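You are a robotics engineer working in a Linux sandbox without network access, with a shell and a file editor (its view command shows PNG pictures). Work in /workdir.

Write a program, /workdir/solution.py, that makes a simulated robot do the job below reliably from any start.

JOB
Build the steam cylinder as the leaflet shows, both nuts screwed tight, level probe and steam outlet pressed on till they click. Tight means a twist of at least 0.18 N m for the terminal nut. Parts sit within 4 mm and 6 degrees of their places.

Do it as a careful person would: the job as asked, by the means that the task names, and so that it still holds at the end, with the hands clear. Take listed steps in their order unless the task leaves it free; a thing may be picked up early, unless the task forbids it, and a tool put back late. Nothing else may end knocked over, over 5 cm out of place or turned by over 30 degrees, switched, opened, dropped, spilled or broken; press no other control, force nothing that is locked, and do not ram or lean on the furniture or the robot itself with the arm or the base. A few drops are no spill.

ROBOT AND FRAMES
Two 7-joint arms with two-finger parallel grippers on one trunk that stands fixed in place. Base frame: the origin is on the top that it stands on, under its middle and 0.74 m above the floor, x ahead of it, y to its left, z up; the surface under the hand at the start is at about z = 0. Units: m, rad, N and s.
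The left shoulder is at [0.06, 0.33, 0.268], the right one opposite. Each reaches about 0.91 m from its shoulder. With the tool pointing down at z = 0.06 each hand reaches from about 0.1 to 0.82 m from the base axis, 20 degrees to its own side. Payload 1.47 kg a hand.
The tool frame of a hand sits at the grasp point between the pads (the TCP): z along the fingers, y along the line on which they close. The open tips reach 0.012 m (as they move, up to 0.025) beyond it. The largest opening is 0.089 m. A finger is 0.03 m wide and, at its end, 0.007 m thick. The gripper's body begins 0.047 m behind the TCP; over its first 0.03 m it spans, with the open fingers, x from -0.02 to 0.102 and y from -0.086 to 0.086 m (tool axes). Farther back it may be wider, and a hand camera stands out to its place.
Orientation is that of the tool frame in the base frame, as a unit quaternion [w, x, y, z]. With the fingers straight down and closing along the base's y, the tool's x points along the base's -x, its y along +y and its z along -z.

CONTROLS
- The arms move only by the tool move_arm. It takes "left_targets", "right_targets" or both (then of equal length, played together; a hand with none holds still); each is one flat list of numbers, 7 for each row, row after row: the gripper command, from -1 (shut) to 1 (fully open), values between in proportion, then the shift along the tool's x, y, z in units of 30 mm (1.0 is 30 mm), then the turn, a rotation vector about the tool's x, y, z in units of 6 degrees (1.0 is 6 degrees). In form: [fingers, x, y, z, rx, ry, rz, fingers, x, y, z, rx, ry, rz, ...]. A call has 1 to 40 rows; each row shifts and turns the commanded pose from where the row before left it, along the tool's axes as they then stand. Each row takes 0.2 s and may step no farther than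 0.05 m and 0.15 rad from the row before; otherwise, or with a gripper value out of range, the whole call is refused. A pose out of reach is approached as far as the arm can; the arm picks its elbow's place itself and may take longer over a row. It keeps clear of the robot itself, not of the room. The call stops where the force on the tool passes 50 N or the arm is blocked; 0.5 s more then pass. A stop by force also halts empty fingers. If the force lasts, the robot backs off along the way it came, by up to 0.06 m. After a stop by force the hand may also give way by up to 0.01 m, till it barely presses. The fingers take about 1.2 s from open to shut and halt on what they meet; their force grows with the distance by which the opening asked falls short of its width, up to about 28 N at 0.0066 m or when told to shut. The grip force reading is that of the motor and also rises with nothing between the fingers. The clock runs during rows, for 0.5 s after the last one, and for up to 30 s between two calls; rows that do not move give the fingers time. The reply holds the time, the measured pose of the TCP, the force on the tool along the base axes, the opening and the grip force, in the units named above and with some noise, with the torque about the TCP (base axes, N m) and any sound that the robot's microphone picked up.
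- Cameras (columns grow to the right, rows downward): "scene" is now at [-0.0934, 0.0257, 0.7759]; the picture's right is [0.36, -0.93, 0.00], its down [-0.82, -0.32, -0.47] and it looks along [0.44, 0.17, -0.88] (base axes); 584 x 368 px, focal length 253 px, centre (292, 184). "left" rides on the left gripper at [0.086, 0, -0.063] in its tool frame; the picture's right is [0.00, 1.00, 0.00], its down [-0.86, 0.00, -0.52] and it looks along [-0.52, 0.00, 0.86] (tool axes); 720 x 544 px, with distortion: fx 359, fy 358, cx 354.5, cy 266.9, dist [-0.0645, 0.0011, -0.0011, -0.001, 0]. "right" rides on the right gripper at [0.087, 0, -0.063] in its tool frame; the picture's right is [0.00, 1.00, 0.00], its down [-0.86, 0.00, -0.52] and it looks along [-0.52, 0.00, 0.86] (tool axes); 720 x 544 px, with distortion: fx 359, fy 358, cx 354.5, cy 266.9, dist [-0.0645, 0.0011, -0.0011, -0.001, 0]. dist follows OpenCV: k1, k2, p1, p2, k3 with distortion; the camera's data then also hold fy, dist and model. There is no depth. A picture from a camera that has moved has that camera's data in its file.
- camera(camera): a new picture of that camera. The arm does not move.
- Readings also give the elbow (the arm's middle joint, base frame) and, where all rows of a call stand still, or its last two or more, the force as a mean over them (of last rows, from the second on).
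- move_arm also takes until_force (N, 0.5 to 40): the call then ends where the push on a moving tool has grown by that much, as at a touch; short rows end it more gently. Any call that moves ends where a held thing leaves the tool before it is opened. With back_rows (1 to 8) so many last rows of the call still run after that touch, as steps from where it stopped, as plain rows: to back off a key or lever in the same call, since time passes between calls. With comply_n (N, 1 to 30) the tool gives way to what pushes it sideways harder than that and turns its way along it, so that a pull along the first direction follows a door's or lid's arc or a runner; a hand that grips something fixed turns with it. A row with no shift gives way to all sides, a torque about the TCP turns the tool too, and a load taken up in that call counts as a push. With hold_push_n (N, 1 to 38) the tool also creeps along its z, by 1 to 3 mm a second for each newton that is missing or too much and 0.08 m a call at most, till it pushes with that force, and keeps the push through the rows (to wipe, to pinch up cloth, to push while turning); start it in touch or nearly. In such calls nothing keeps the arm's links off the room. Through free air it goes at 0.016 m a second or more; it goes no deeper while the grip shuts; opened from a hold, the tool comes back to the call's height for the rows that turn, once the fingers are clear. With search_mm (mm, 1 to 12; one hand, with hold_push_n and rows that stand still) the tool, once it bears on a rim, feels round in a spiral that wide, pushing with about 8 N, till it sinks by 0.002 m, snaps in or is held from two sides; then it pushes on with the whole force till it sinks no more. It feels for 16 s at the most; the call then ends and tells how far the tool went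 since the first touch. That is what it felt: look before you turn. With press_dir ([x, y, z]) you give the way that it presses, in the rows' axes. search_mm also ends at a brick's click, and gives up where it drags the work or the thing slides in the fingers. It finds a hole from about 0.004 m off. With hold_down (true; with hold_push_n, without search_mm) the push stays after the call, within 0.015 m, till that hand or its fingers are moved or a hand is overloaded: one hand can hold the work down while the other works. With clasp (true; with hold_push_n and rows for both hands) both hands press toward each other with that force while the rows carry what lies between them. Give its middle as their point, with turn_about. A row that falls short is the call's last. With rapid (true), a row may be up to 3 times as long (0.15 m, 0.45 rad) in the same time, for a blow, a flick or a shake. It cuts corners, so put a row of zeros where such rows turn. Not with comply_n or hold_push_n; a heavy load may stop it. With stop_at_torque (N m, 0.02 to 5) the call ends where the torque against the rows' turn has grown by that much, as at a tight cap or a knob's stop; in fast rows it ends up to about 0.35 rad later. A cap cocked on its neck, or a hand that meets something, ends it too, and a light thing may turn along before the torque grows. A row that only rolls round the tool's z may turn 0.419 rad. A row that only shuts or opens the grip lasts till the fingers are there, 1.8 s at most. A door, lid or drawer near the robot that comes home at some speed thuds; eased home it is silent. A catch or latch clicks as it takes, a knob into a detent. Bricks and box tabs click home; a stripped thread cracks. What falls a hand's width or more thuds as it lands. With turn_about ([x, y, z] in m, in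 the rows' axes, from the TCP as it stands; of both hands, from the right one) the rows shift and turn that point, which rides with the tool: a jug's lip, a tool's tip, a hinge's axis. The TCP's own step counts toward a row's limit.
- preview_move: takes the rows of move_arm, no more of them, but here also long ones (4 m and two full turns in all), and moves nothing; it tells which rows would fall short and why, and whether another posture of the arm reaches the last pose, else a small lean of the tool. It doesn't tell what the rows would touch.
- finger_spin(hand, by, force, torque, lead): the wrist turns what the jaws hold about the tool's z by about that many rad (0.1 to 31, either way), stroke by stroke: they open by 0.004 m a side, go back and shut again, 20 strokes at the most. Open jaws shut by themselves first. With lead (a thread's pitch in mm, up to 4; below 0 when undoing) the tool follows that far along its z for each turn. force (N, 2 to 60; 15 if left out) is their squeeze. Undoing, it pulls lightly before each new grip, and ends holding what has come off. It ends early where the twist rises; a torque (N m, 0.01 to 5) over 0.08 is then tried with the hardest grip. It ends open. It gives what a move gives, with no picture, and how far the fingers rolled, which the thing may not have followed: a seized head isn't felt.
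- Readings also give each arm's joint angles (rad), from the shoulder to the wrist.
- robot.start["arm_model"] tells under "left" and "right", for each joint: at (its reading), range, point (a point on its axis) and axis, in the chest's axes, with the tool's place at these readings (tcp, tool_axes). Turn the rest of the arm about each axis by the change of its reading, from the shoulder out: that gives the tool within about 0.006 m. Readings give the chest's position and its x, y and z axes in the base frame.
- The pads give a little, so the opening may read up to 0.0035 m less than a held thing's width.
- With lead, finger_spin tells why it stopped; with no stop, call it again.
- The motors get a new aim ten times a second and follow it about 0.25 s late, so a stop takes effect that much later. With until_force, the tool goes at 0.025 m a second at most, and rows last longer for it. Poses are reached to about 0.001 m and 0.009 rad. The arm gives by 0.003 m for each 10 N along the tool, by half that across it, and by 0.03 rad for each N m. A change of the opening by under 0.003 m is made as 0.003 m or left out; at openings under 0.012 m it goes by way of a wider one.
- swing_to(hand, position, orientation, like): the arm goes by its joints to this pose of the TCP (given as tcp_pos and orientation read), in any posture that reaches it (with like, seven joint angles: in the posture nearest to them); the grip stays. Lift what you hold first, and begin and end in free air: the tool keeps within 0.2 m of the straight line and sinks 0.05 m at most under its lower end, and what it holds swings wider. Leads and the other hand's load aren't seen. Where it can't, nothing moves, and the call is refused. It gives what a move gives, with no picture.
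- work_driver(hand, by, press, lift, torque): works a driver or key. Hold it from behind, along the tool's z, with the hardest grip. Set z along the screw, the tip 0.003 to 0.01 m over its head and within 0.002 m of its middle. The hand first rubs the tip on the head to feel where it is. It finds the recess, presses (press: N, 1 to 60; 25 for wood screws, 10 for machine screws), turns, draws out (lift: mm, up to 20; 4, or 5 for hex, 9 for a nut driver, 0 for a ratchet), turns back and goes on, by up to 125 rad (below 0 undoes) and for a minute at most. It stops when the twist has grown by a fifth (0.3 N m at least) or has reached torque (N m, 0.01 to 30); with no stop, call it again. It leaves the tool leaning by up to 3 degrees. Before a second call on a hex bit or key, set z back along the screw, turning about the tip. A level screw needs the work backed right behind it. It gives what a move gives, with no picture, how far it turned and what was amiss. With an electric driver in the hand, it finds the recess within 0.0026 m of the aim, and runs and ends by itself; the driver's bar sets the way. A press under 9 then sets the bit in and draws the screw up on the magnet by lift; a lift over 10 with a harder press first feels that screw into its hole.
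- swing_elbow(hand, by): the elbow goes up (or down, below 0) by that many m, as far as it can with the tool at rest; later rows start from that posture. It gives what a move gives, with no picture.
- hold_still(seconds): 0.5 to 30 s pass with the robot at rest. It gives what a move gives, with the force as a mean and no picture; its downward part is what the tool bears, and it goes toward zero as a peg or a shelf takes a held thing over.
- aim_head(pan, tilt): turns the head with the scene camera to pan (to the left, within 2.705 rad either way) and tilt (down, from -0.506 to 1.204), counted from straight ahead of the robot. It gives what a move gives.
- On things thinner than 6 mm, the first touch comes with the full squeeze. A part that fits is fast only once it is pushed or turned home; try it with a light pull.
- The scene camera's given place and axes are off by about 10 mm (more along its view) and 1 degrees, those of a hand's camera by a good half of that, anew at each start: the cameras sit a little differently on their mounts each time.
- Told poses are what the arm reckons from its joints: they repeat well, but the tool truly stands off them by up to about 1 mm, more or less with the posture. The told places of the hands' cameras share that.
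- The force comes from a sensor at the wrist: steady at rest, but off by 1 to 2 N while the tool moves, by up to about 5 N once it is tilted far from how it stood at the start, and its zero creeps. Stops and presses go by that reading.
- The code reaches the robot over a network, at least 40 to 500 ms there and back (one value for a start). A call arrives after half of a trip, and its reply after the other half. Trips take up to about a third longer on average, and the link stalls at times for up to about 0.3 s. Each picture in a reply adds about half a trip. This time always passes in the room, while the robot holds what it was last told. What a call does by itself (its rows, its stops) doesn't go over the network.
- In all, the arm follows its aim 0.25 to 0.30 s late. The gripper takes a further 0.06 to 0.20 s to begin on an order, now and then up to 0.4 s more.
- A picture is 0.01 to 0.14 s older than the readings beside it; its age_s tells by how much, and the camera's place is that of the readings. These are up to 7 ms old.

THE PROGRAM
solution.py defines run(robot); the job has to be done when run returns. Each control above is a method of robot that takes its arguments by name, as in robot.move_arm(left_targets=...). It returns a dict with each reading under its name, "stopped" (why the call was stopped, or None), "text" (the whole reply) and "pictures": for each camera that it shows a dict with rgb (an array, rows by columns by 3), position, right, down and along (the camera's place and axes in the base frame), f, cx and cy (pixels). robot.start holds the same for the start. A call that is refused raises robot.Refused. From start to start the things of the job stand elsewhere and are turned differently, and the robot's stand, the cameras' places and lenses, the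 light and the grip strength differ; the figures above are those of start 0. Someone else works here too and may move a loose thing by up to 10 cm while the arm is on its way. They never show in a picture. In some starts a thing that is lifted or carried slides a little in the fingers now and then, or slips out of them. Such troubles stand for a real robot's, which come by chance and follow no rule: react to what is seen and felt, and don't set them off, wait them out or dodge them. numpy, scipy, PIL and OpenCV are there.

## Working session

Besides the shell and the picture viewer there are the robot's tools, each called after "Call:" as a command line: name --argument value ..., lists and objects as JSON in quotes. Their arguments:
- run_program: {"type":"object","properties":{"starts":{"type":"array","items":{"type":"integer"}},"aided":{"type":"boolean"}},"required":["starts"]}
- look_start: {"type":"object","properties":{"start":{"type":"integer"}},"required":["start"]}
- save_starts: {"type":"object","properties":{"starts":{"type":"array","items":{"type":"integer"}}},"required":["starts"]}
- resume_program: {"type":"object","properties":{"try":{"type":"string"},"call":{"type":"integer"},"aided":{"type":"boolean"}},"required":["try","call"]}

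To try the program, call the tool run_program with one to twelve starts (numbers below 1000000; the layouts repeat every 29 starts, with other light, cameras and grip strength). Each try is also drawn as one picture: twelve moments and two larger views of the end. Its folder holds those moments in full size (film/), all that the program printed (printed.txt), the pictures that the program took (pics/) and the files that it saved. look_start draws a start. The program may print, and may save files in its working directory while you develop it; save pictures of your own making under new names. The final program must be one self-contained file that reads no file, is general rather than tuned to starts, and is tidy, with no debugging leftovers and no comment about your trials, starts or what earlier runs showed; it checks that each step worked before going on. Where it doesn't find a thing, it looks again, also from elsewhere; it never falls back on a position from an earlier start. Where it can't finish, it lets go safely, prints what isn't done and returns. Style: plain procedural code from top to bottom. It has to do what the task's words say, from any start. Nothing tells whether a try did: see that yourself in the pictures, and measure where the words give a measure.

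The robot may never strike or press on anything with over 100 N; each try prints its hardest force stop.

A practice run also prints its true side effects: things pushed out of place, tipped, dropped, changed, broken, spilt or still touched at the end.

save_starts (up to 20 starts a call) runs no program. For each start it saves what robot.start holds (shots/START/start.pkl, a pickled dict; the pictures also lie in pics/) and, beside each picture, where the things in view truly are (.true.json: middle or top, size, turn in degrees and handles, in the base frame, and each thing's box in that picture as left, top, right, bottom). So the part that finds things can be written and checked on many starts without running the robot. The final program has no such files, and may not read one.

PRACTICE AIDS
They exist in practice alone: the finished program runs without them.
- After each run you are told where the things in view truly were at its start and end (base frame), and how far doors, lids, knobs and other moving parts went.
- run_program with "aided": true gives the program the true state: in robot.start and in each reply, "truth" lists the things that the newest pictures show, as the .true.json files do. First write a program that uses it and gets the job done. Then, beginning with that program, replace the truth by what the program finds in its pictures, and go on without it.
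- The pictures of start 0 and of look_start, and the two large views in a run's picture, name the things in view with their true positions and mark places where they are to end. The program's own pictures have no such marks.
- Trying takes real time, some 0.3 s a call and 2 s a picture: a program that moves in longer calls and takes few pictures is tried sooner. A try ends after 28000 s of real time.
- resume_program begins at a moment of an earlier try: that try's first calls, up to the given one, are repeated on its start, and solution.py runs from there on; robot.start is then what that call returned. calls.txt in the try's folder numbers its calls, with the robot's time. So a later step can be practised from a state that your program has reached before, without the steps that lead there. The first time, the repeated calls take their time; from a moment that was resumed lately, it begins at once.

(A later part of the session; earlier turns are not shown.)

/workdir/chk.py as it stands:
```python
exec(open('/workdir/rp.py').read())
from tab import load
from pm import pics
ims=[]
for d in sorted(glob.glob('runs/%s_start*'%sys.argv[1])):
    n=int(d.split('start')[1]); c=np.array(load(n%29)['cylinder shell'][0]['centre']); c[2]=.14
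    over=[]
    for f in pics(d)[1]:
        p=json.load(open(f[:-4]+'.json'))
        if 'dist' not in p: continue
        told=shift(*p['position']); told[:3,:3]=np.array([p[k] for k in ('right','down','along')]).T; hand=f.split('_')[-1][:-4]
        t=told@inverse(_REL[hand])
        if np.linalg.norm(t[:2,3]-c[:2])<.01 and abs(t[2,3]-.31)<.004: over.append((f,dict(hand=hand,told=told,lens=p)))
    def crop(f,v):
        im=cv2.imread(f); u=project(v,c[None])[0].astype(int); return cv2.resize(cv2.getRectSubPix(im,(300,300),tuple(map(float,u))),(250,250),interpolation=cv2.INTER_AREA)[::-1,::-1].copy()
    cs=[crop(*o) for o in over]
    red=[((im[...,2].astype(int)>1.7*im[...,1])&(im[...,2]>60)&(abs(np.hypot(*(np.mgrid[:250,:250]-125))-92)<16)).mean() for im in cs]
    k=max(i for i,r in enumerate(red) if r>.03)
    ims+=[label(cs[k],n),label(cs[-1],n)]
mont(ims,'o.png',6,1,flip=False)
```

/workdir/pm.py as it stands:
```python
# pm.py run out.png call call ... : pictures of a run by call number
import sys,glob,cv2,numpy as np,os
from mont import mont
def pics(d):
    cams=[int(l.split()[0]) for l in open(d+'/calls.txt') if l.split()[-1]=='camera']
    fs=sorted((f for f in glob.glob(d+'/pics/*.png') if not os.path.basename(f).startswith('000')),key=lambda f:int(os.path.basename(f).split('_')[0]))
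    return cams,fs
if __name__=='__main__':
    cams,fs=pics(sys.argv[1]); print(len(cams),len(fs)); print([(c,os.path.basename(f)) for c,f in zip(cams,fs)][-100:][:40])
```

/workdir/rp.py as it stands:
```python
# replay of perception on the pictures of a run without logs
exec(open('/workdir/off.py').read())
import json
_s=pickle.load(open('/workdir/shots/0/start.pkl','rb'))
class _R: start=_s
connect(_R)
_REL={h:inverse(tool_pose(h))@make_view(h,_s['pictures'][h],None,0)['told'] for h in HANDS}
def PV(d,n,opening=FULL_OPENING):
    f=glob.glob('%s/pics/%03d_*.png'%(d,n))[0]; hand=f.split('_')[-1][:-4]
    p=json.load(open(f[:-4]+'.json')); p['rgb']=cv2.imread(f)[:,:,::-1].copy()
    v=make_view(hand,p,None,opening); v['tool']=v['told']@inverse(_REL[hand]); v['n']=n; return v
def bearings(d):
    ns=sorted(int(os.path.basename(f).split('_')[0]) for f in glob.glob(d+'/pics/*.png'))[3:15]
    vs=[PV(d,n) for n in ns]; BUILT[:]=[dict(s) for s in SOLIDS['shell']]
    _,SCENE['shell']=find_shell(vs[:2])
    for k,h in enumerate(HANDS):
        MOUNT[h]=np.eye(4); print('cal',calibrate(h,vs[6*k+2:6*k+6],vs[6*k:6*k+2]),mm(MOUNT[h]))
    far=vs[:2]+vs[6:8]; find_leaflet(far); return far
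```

```bash
cd /workdir && sed -i 's/^    k=max(i for i,r in enumerate(red) if r>.03)/    ks=[i for i,r in enumerate(red) if r>.03]\n    if not cs: continue\n    k=max(ks) if ks else 0/' chk.py && python3 chk.py 049; ls runs/049_start283 runs/049_start283/film; cat runs/049_start283/printed.txt
```

```text
runs/049_start283:
calls.txt
film
film.png
pics
printed.txt
solution.py

runs/049_start283/film:
00_0s.png
01_36s.png
02_88s.png
03_143s.png
04_197s.png
05_287s.png
06_448s.png
07_615s.png
08_761s.png
09_891s.png
10_1100s.png
11_1284s.png
Setback: the bar has slipped
Setback: no way was found to grip the bar
Setback: no way was found to grip the bar
Setback: no way was found to grip the bar
Setback: no way was found to grip the bar
Setback: no way was found to grip the bar
Setback: no way was found to grip the bar
Setback: no way was found to grip the bar
Not done: bar, gasket, lid, washer, washer, nut, nut, probe, outlet
```

View /workdir/o.png

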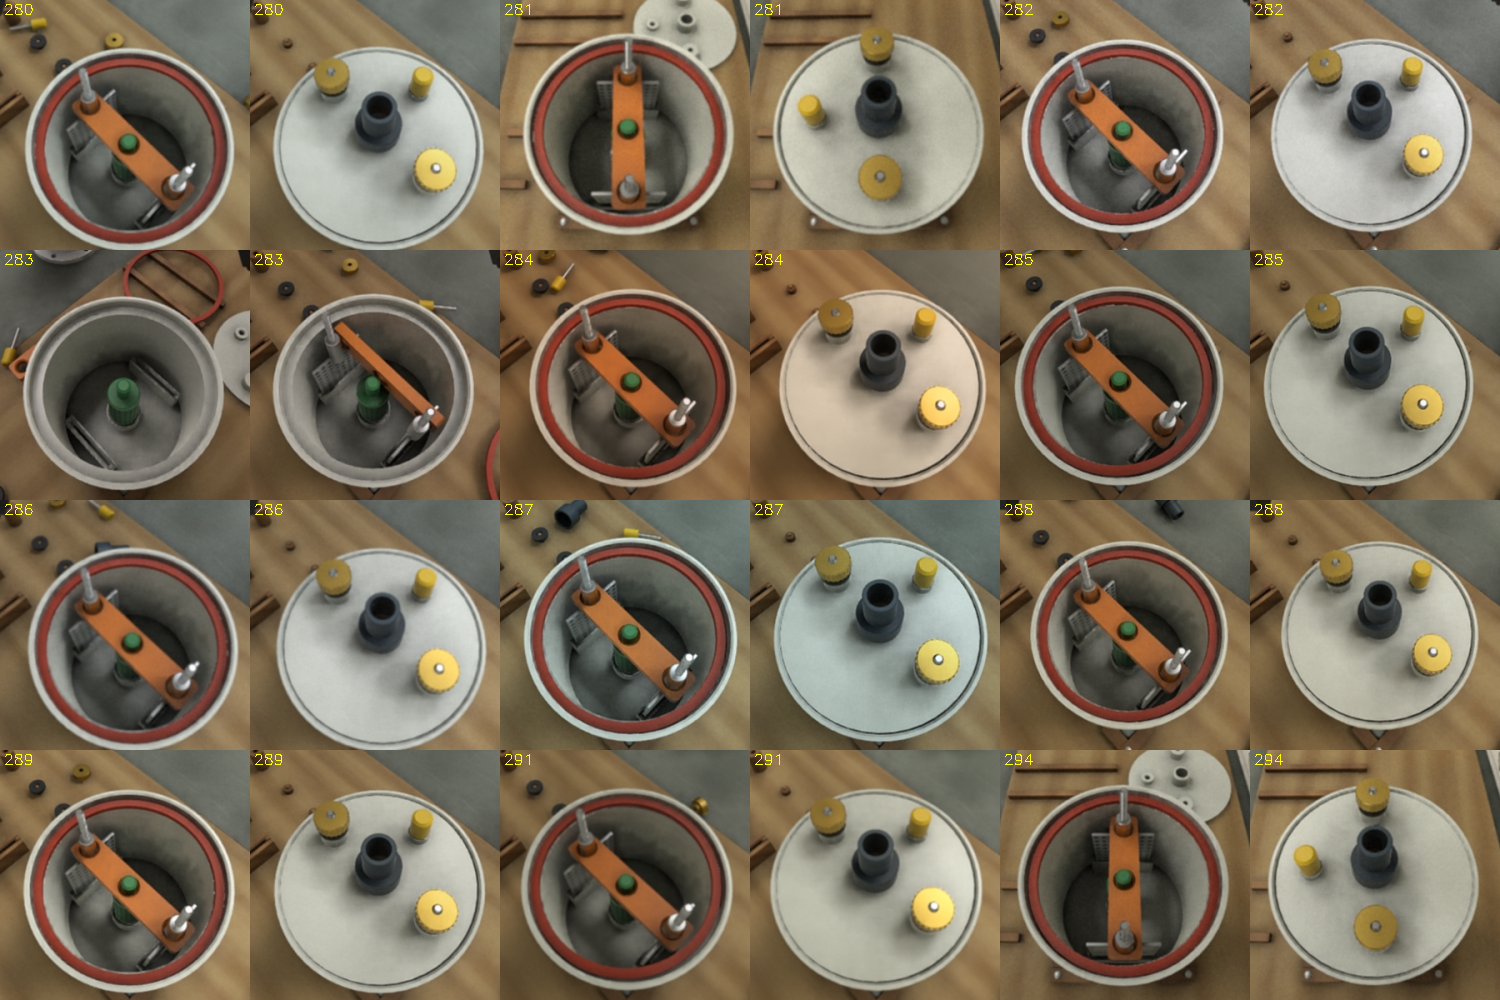

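```bash
cd /workdir; ls runs/049_start283/pics | grep png | wc -l; awk 'NR>=1' runs/049_start283/calls.txt | cut -c1-140 | sed -n 1,140p; wc -l src/*.py
```

```text
148
1 3.0 s swing_to
2 5.6 s swing_to
3 6.7 s move_arm
4 7.1 s camera
5 8.9 s swing_to
6 9.2 s camera
7 10.2 s preview_move
8 11.9 s move_arm
9 12.3 s camera
10 13.0 s preview_move
11 16.5 s move_arm
12 16.9 s camera
13 17.5 s preview_move
14 21.1 s move_arm
15 21.4 s camera
16 22.1 s preview_move
17 23.2 s move_arm
18 26.5 s swing_to
19 26.8 s preview_move
20 28.0 s move_arm
21 28.3 s camera
22 30.0 s preview_move
23 31.1 s move_arm
24 35.7 s swing_to
25 39.4 s swing_to
26 40.5 s move_arm
27 40.8 s camera
28 42.8 s swing_to
29 43.1 s camera
30 50.0 s swing_to
31 50.4 s preview_move
32 51.5 s move_arm
33 51.9 s camera
34 52.6 s preview_move
35 56.1 s move_arm
36 56.5 s camera
37 57.1 s preview_move
38 60.7 s move_arm
39 61.0 s camera
40 61.7 s preview_move
41 65.3 s move_arm
42 65.7 s camera
43 67.9 s preview_move
44 69.1 s move_arm
45 71.9 s swing_to
46 75.5 s swing_to
47 75.9 s preview_move
48 78.1 s move_arm
49 78.4 s camera
50 79.1 s preview_move
51 82.7 s move_arm
52 83.0 s camera
53 87.7 s preview_move
54 89.0 s move_arm
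55 92.7 s swing_to
56 96.0 s swing_to
57 96.3 s preview_move
58 98.9 s move_arm
59 99.2 s camera
60 100.0 s preview_move
61 101.7 s move_arm
62 104.5 s swing_to
63 104.9 s preview_move
64 106.7 s move_arm
65 107.0 s camera
66 119.6 s preview_move
67 121.3 s move_arm
68 124.2 s swing_to
69 124.6 s preview_move
70 126.3 s move_arm
71 126.7 s camera
72 127.4 s preview_move
73 129.2 s move_arm
74 132.0 s swing_to
75 132.4 s preview_move
76 134.1 s move_arm
77 134.5 s camera
78 135.9 s preview_move
79 137.7 s move_arm
80 140.8 s swing_to
81 141.2 s preview_move
82 142.9 s move_arm
83 144.8 s move_arm
84 145.2 s preview_move
85 145.5 s camera
86 149.1 s move_arm
87 150.8 s move_arm
88 153.0 s move_arm
89 153.5 s preview_move
90 156.0 s move_arm
91 157.9 s swing_to
92 158.3 s preview_move
93 159.4 s move_arm
94 159.8 s preview_move
95 167.9 s move_arm
96 168.3 s preview_move
97 168.7 s camera
98 170.9 s move_arm
99 172.0 s move_arm
100 173.1 s move_arm
101 174.3 s move_arm
102 177.0 s move_arm
103 178.5 s move_arm
104 184.8 s move_arm
105 185.3 s preview_move
106 186.4 s move_arm
107 189.5 s swing_to
108 192.0 s swing_to
109 192.4 s camera
110 193.1 s preview_move
111 196.6 s move_arm
112 197.0 s camera
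113 200.5 s swing_to
114 203.2 s swing_to
115 203.6 s preview_move
116 205.1 s move_arm
117 207.2 s move_arm
118 207.6 s camera
119 208.3 s preview_move
120 211.8 s move_arm
121 212.2 s camera
122 215.1 s preview_move
123 217.3 s move_arm
124 220.9 s swing_to
125 224.6 s swing_to
126 225.0 s preview_move
127 227.2 s move_arm
128 229.3 s move_arm
129 229.7 s preview_move
130 231.8 s move_arm
131 232.1 s preview_move
132 232.5 s camera
133 236.1 s move_arm
134 237.8 s move_arm
135 241.8 s move_arm
136 242.3 s preview_move
137 244.4 s move_arm
138 246.6 s swing_to
139 247.0 s preview_move
140 248.1 s move_arm
   97 src/a_head.py
  156 src/b_motion.py
  107 src/c_solids.py
   93 src/d_kit.py
  159 src/e_vision.py
  323 src/f_find.py
  296 src/g_plan.py
  249 src/h_move.py
  147 src/i_handle.py
  235 src/j_build.py
 1862 total
```

View /workdir/runs/049_start283/film.png

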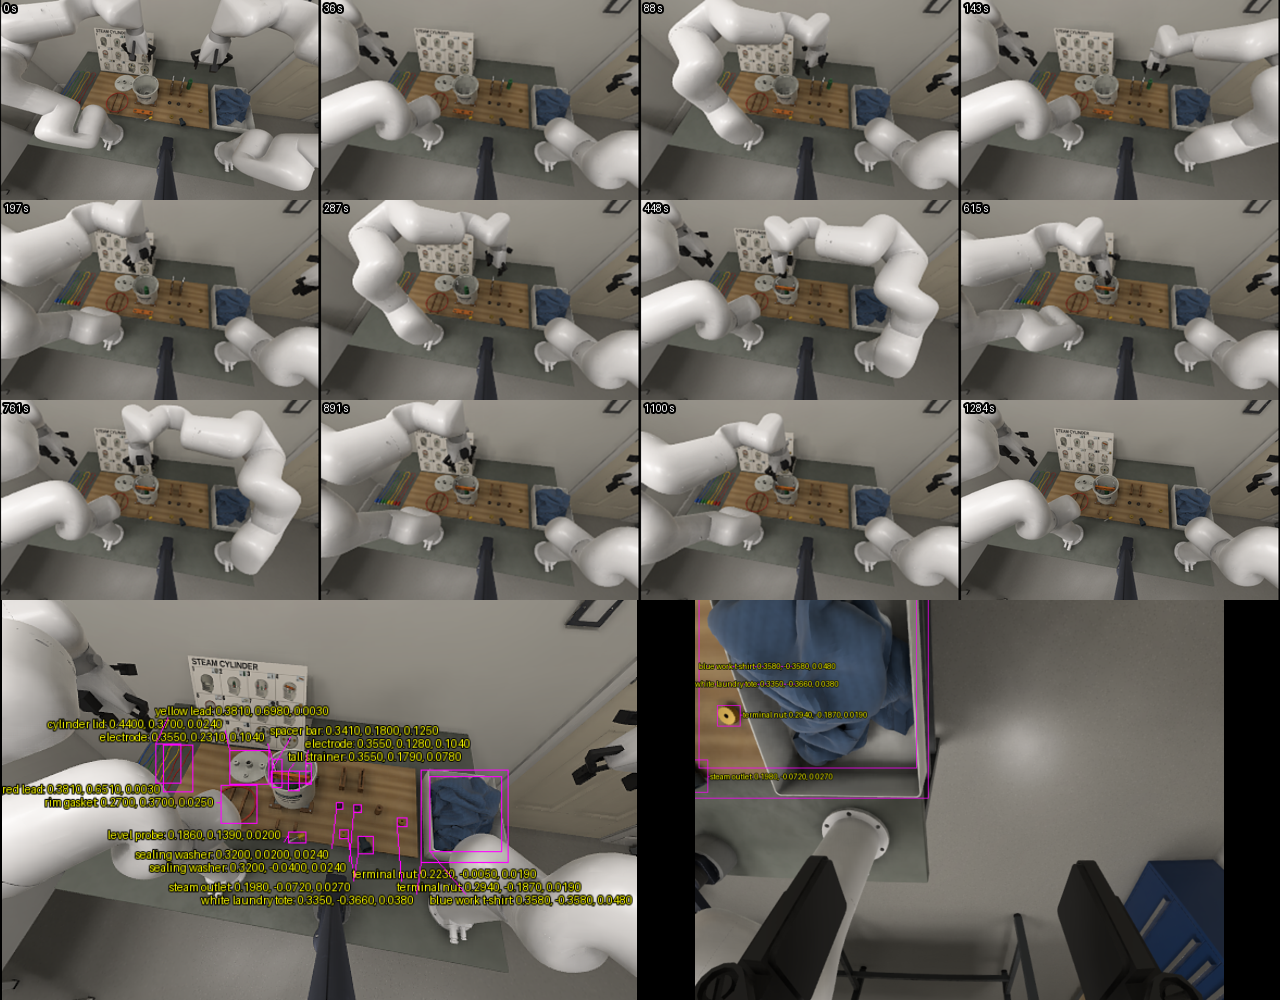

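```bash
cd /workdir && cat src/a_head.py src/c_solids.py src/d_kit.py
```

```text
"""Builds the steam cylinder from its kit, in the order of the leaflet.

Lengths are in metres and poses are 4 x 4 matrices in the base frame. Every part is
described by a few tubes and boxes; these serve both to measure its pose from the
edges in the hand cameras' pictures and to keep the grippers clear of it.
"""
from contextlib import suppress
from functools import lru_cache
from itertools import accumulate, islice, product, takewhile

import cv2
import numpy as np
from scipy.ndimage import map_coordinates
from scipy.spatial import KDTree
from scipy.spatial.transform import Rotation

HANDS = ("left", "right")
UP = np.array([0.0, 0.0, 1.0])
FULL_OPENING = 0.0889

ROBOT = {}    # the robot, its arm model and its newest readings
AIM = {}      # commanded pose of each hand
OPENING = {}  # commanded opening of each hand
CLICKS = []   # when the microphone heard something snap home


class Trouble(Exception):
    """A step did not go as planned."""


# ---------------------------------------------------------------- poses

def shift(x=0.0, y=0.0, z=0.0):
    pose = np.eye(4)
    pose[:3, 3] = x, y, z
    return pose


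def turn(vector):
    pose = np.eye(4)
    pose[:3, :3] = cv2.Rodrigues(np.array(vector, float))[0]
    return pose


def nudge(values):
    """The pose for three shifts and three turns, or a pose for each row of such values."""
    values = np.array(values, float)
    pose = np.tile(np.eye(4), values.shape[:-1] + (1, 1))
    pose[..., :3, :3], pose[..., :3, 3] = Rotation.from_rotvec(values[..., 3:6]).as_matrix(), values[..., :3]
    return pose


def about_z(degrees):
    return turn([0, 0, np.radians(degrees)])


def about_y(degrees):
    return turn([0, np.radians(degrees), 0])


def turn_vector(matrix):
    return cv2.Rodrigues(matrix[:3, :3])[0].ravel()


def inverse(pose):
    return np.linalg.inv(pose)


def apply(pose, points):
    return (pose[:3, :3] @ np.transpose(points)).T + pose[:3, 3]


def unit(vectors):
    return vectors / np.maximum(np.linalg.norm(vectors, axis=-1, keepdims=True), 1e-12)


def heading(vector):
    return np.degrees(np.arctan2(vector[1], vector[0]))


def tilt(pose):
    return np.degrees(np.arccos(np.clip(pose[2, 2], -1, 1)))


def wrapped(degrees, period=360):
    return (degrees + period / 2) % period - period / 2


def is_near(pose, other, distance, degrees):
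    return (np.linalg.norm(pose[:3, 3] - other[:3, 3]) < distance
            and np.linalg.norm(turn_vector(inverse(pose) @ other)) < np.radians(degrees))


def hand_pose(point, yaw, lean=0.0):
    """Fingers down at point, the camera looking towards yaw; lean swings the fingers that way."""
    return shift(*point) @ about_z(yaw) @ about_y(180 - lean)


# ---------------------------------------------------------------- solids

def tube(radius, bottom, top, hole=0, x=0, y=0, edges=True, name=None):
    """An upright tube, given in mm. Without edges it only hides and blocks."""
    return {"round": True, "edges": edges, "name": name, "centre": np.array([x, y, (bottom + top) / 2]) / 1000,
            "size": np.array([radius, radius, (top - bottom) / 2]) / 1000, "hole": hole / 1000}


def box(x0, x1, y0, y1, z0, z1, edges=True, name=None):
    """A box, given in mm."""
    low, high = np.array([x0, y0, z0]) / 1000, np.array([x1, y1, z1]) / 1000
    return {"round": False, "edges": edges, "name": name, "centre": (low + high) / 2, "size": abs(high - low) / 2}


def placed(solid, pose):
    """The solid moved to a pose that is upright and turned by a multiple of a right angle."""
    return dict(solid, centre=apply(pose, solid["centre"]), size=abs(pose[:3, :3]).round() @ solid["size"])


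def top_of(solid):
    return solid["centre"][2] + solid["size"][2]


def distance_to(solid, points):
    """Distance of points from a solid; below zero inside it."""
    local = points - solid["centre"]
    if solid["round"]:
        radial = np.hypot(local[:, 0], local[:, 1])
        side = radial - solid["size"][0]
        if solid["hole"]:
            side = np.maximum(side, solid["hole"] - radial)
        beyond = np.array([side, abs(local[:, 2]) - solid["size"][2]]).T
    else:
        beyond = abs(local) - solid["size"]
    return np.linalg.norm(np.maximum(beyond, 0), axis=1) + np.minimum(beyond.max(axis=1), 0)


def hidden_by(solid, points, eye):
    """Which of the points the solid hides from the eye."""
    local, ray = points - solid["centre"], eye - points + 1e-9
    size = solid["size"] - 0.00015
    near, far = (-size - local) / ray, (size - local) / ray
    first, last = np.maximum(np.minimum(near, far).max(axis=1), 0), np.minimum(np.maximum(near, far).min(axis=1), 1)
    if not solid["round"] or not (first < last).any():
        return first < last
    square = (ray[:, :2] ** 2).sum(axis=1)
    closest = -(local[:, :2] * ray[:, :2]).sum(axis=1) / square
    miss = (local[:, :2] ** 2).sum(axis=1) / square - closest ** 2
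    outer = np.sqrt(np.maximum(size[0] ** 2 / square - miss, 0))
    inner = np.sqrt(np.maximum((solid["hole"] + 0.00015) ** 2 / square - miss, 0)) * (solid["hole"] > 0)
    first, last = np.maximum(first, closest - outer), np.minimum(last, closest + outer)
    return (first < last) & ((first < closest - inner) | (last > closest + inner))


def edges_of(solid, spacing, eye=None):
    """Points along a solid's edges and their directions, with a tube's outline as seen from eye."""
    size, curves = solid["size"], []

    def line(centre, axis):
        count = int(np.clip(2 * size[axis] / spacing, 1, 60))
        direction = np.tile(np.eye(3)[axis], (count, 1))
        curves.append((centre + direction * size[axis] * ((2 * np.arange(count) + 1) / count - 1)[:, None], direction))

    if solid["round"]:
        for radius in filter(None, (size[0], solid["hole"])):
            angle = np.linspace(0, 2 * np.pi, int(np.clip(6.3 * radius / spacing, 8, 100)), endpoint=False)
            spoke = np.c_[np.cos(angle), np.sin(angle), 0 * angle]
            along = np.c_[-spoke[:, 1], spoke[:, 0], 0 * angle]
            curves += [(radius * spoke + side * size[2] * UP, along) for side in (-1, 1)]
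        if eye is None:
            angles = np.linspace(0, 2 * np.pi, int(np.clip(6.3 * size[0] / spacing, 4, 40)), endpoint=False)
        else:
            towards = eye - solid["centre"]
            spread = np.arccos(min(1, size[0] / max(np.hypot(*towards[:2]), 1e-9)))
            angles = np.radians(heading(towards)) + np.array([-spread, spread] if spread else [])
        for angle in angles:
            line(size[0] * np.array([np.cos(angle), np.sin(angle), 0]), 2)
    else:
        for axis in range(3):
            for signs in ((0, -1, -1), (0, -1, 1), (0, 1, -1), (0, 1, 1)):
                line(size * np.roll(signs, axis), axis)
    points, directions = map(np.vstack, zip(*curves))
    return points + solid["centre"], directions


def finger_reach(opening):
    """How far the fingertips stand beyond the TCP; they move on an arc."""
    return np.sqrt(0.055 ** 2 - (opening / 2 - 0.009) ** 2) - 0.03004


def fingers(opening, closing_to=None):
    """Both fingers in the tool's frame; with closing_to, the room that they sweep."""
    narrow = opening if closing_to is None else closing_to
    inner, outer, tip = 500 * narrow, 500 * opening, 1000 * finger_reach(narrow)
    solids = []
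    for side in (-1, 1):
        solids += [box(-15, 15, side * inner, side * (outer + 7), tip - 10, tip),
                   box(-15, 15, side * inner, side * (outer + 13), tip - 44, tip - 10),
                   box(-15, 15, side * (inner + 2), side * (outer + 26), tip - 56, tip - 44),
                   box(-15, 15, side * (inner + 2), side * (outer + 47), -92, tip - 56)]
    return solids


HAND_BODY = [box(-25, 25, -53, 53, -80, -44), box(-37, 37, -53, 53, -150, -80), box(-54, -30, -16, 16, -120, -78),
             box(66, 104, -16, 16, -98, -53), box(30, 66, -8, 8, -125, -78), tube(54, -178, -150), tube(42, -290, -178)]


# ---------------------------------------------------------------- the kit

BOARD_TOP, LID_TOP = 0.012, 0.148
ON_CYLINDER = 0.125  # a part with its middle above this lies on the cylinder

# Where the board's holders bear parts; these places are searched first.
HOLDERS = {"electrode": ((0.075, -0.162, 0.11), (0.075, -0.227, 0.11)),
           "washer": ((-0.035, -0.16, 0.024), (-0.035, -0.22, 0.024))}

# Solids in mm. The board and the shell count z from the table, each part from its own bottom.
SOLIDS = {
    "board": [box(-170, 170, -420, 420, 0, 12), tube(11, 12, 48, x=-35, y=-290)]
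    + [box(33, 117, y - 9.5, y + 9.5, 12, 50) for y in (-162, -227)]
    + [box(-164, -6, y - 5, y + 5, 12, 22) for y in (165, 215)]
    + [box(-146, -114, y - 4, y + 4, 12, 22) for y in (-30, 30)]
    + [tube(7, 12, 21, x=-35, y=y) for y in (-160, -220)]
    + [box(-80, 80, -80, 80, 12, 20, edges=False)],
    "shell": [tube(80.7, 133, 149, hole=76.1, name="rim"), tube(76.4, 131, 137.4, hole=68),
              tube(18.9, 24, 43.2, hole=15.7, name="socket"),
              box(-34.5, 34.5, 44.1, 56, 24, 53.5, name="slot"), box(-34.5, 34.5, -56, -44.1, 24, 53.5, name="slot"),
              tube(74, 12, 132, hole=67.5, edges=False), tube(68, 12, 24, edges=False)],
    "leaflet": [box(0, 1, -210, 210, 0, 297), box(1, 170, -210, 210, 0, 297, edges=False)],
    "strainer": [tube(15.1, 2.5, 85.5), tube(6.4, 85.5, 107, name="peg"), tube(13, 0, 2.5, edges=False)],
    "electrode": [tube(6.65, 78.5, 117.2, name="collar"), tube(2.85, 117.2, 159.4, name="stud"),
                  box(-1.1, 1.1, -30, 30, 0, 86.4)],
    "bar": [box(-13, 13, -63, 63, 0, 10)] + [tube(9.4, 9.9, 10, y=y) for y in (-50, 0, 50)],
    "gasket": [tube(75.5, 0, 4.9, hole=68.8)],
    "lid": [tube(75.6, 0, 5.6), tube(12, 5.6, 24, hole=8.8, name="boss"),
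            tube(8.9, 5.6, 13.7, hole=4.8, x=-48, name="boss")]
    + [tube(10.8, 5.6, 19.6, hole=3.4, y=y) for y in (-50, 50)],
    "washer": [tube(12, 0, 4.7, hole=3.7)],
    "nut": [tube(12.8, 4, 14, hole=3.1), tube(7.4, 0, 4, hole=3.9)],
    "probe": [tube(8, 34.5, 55.8), tube(2.4, 0.3, 34.5)],
    "outlet": [tube(16.9, 15, 18.5, hole=8.5), tube(16.7, 0, 15, hole=13.2), tube(11.4, 18.5, 45.8, hole=8.5)],
}

PLATE_TOP = box(-1.1, 1.1, -30, 30, 86.3, 86.4)  # the upper edge of an electrode's plate
NUT_COLLAR = tube(7.4, 0, 4)                     # it belongs under the nut

SYMMETRY = {"bar": 180, "electrode": 180, "lid": 360}  # the other parts are round
FLAT = ("bar", "gasket")                               # their two faces are alike

# Colours against the shell's white, as ranges of log(red / green), log(blue / green) and log(green).
COLOURS = {
    "strainer": [((-2.0, -0.22), (-2.0, -0.15), (-3.0, 0.3))],
    "plate": [((-0.1, 0.1), (-0.08, 0.2), (-2.8, 0.0))],
    "bar": [((0.35, 0.75), (-2.0, -0.33), (-1.3, 0.1))],
    "gasket": [((0.55, 2.0), (-0.45, 0.1), (-2.2, -0.3))],
    "lid": [((-0.07, 0.07), (-0.07, 0.07), (-0.36, 0.6))],
    "washer": [((-0.1, 0.12), (-0.08, 0.2), (-2.8, -0.55))],
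    "nut": [((0.05, 0.42), (-1.5, -0.5), (-2.0, 0.6)), ((-0.1, 0.42), (-1.5, -0.15), (0.1, 1.0))],
    "probe": [((0.05, 0.42), (-5.0, -0.75), (-1.6, 0.5))],
    "outlet": [((-0.4, -0.04), (0.03, 0.4), (-3.0, -0.4))],
}

# Inner and outer radius of the patch of colour that a part makes from above.
PATCHES = {"strainer": (0, 0.018), "plate": (0, 0.035), "bar": (0, 0.05), "gasket": (0.066, 0.078), "lid": (0, 0.072),
           "washer": (0, 0.012), "nut": (0, 0.012), "probe": (0, 0.01), "outlet": (0, 0.018)}
SPANS = {"strainer": 0.03, "electrode": 0.065, "bar": 0.02}  # how far the part's middle can be from the patch's

# How a part can lie, as tilt and the step in which to try headings; then the tilts it takes across an edge.
RESTS = {
    "strainer": (((0, 360), (90, 6)), ()),
    "electrode": (((86, 5),), ()),
    "bar": (((0, 5),), ()),
    "gasket": (((0, 360),), ()),
    "lid": (((0, 6),), ()),
    "washer": (((0, 360), (90, 15)), ()),
    "nut": (((0, 360), (180, 360), (90, 20)), ((62, 20), (118, 20), (25, 30), (155, 30))),
    "probe": (((90, 10),), ((77, 10), (103, 10))),
    "outlet": (((101, 12), (0, 360), (180, 360)), ((77, 12), (125, 12))),
}


# The leaflet's order: each part with the place of its bottom in the cylinder's frame, in mm, and its turn.
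STEPS = [("strainer", 0, 0, 24, 0), ("electrode", 0, 50, 24, 90), ("electrode", 0, -50, 24, 90), ("bar", 0, 0, 112, 0),
         ("gasket", 0, 0, 137, 0), ("lid", 0, 0, 142, 0), ("washer", 0, 50, 162, 0), ("washer", 0, -50, 162, 0),
         ("nut", 0, 50, 167, 0), ("nut", 0, -50, 167, 0), ("probe", -48, 0, 122, 0), ("outlet", 0, 0, 150, 0)]

# How high above its place a part is let go.
LET_GO = {"gasket": 0.0115, "nut": 0.006, "probe": 0.023, "outlet": 0.001}

# How high above its first guide a part is held for a last look, where it can slide far in the fingers.
HOVER = {"electrode": 0.036}

# What a part has to find on its way down, from the top.
GUIDES = {"strainer": ("socket",), "electrode": ("slot",), "bar": ("stud", "collar", "peg"), "gasket": ("rim",),
          "lid": ("stud", "rim"), "washer": ("stud",), "nut": ("stud",), "probe": ("boss",), "outlet": ("boss",)}

PINS = ("stud", "collar", "peg")  # these may lean

NUT_WIDTH, PITCH, TIGHT_TORQUE = 0.0256, 0.001, 0.25
```

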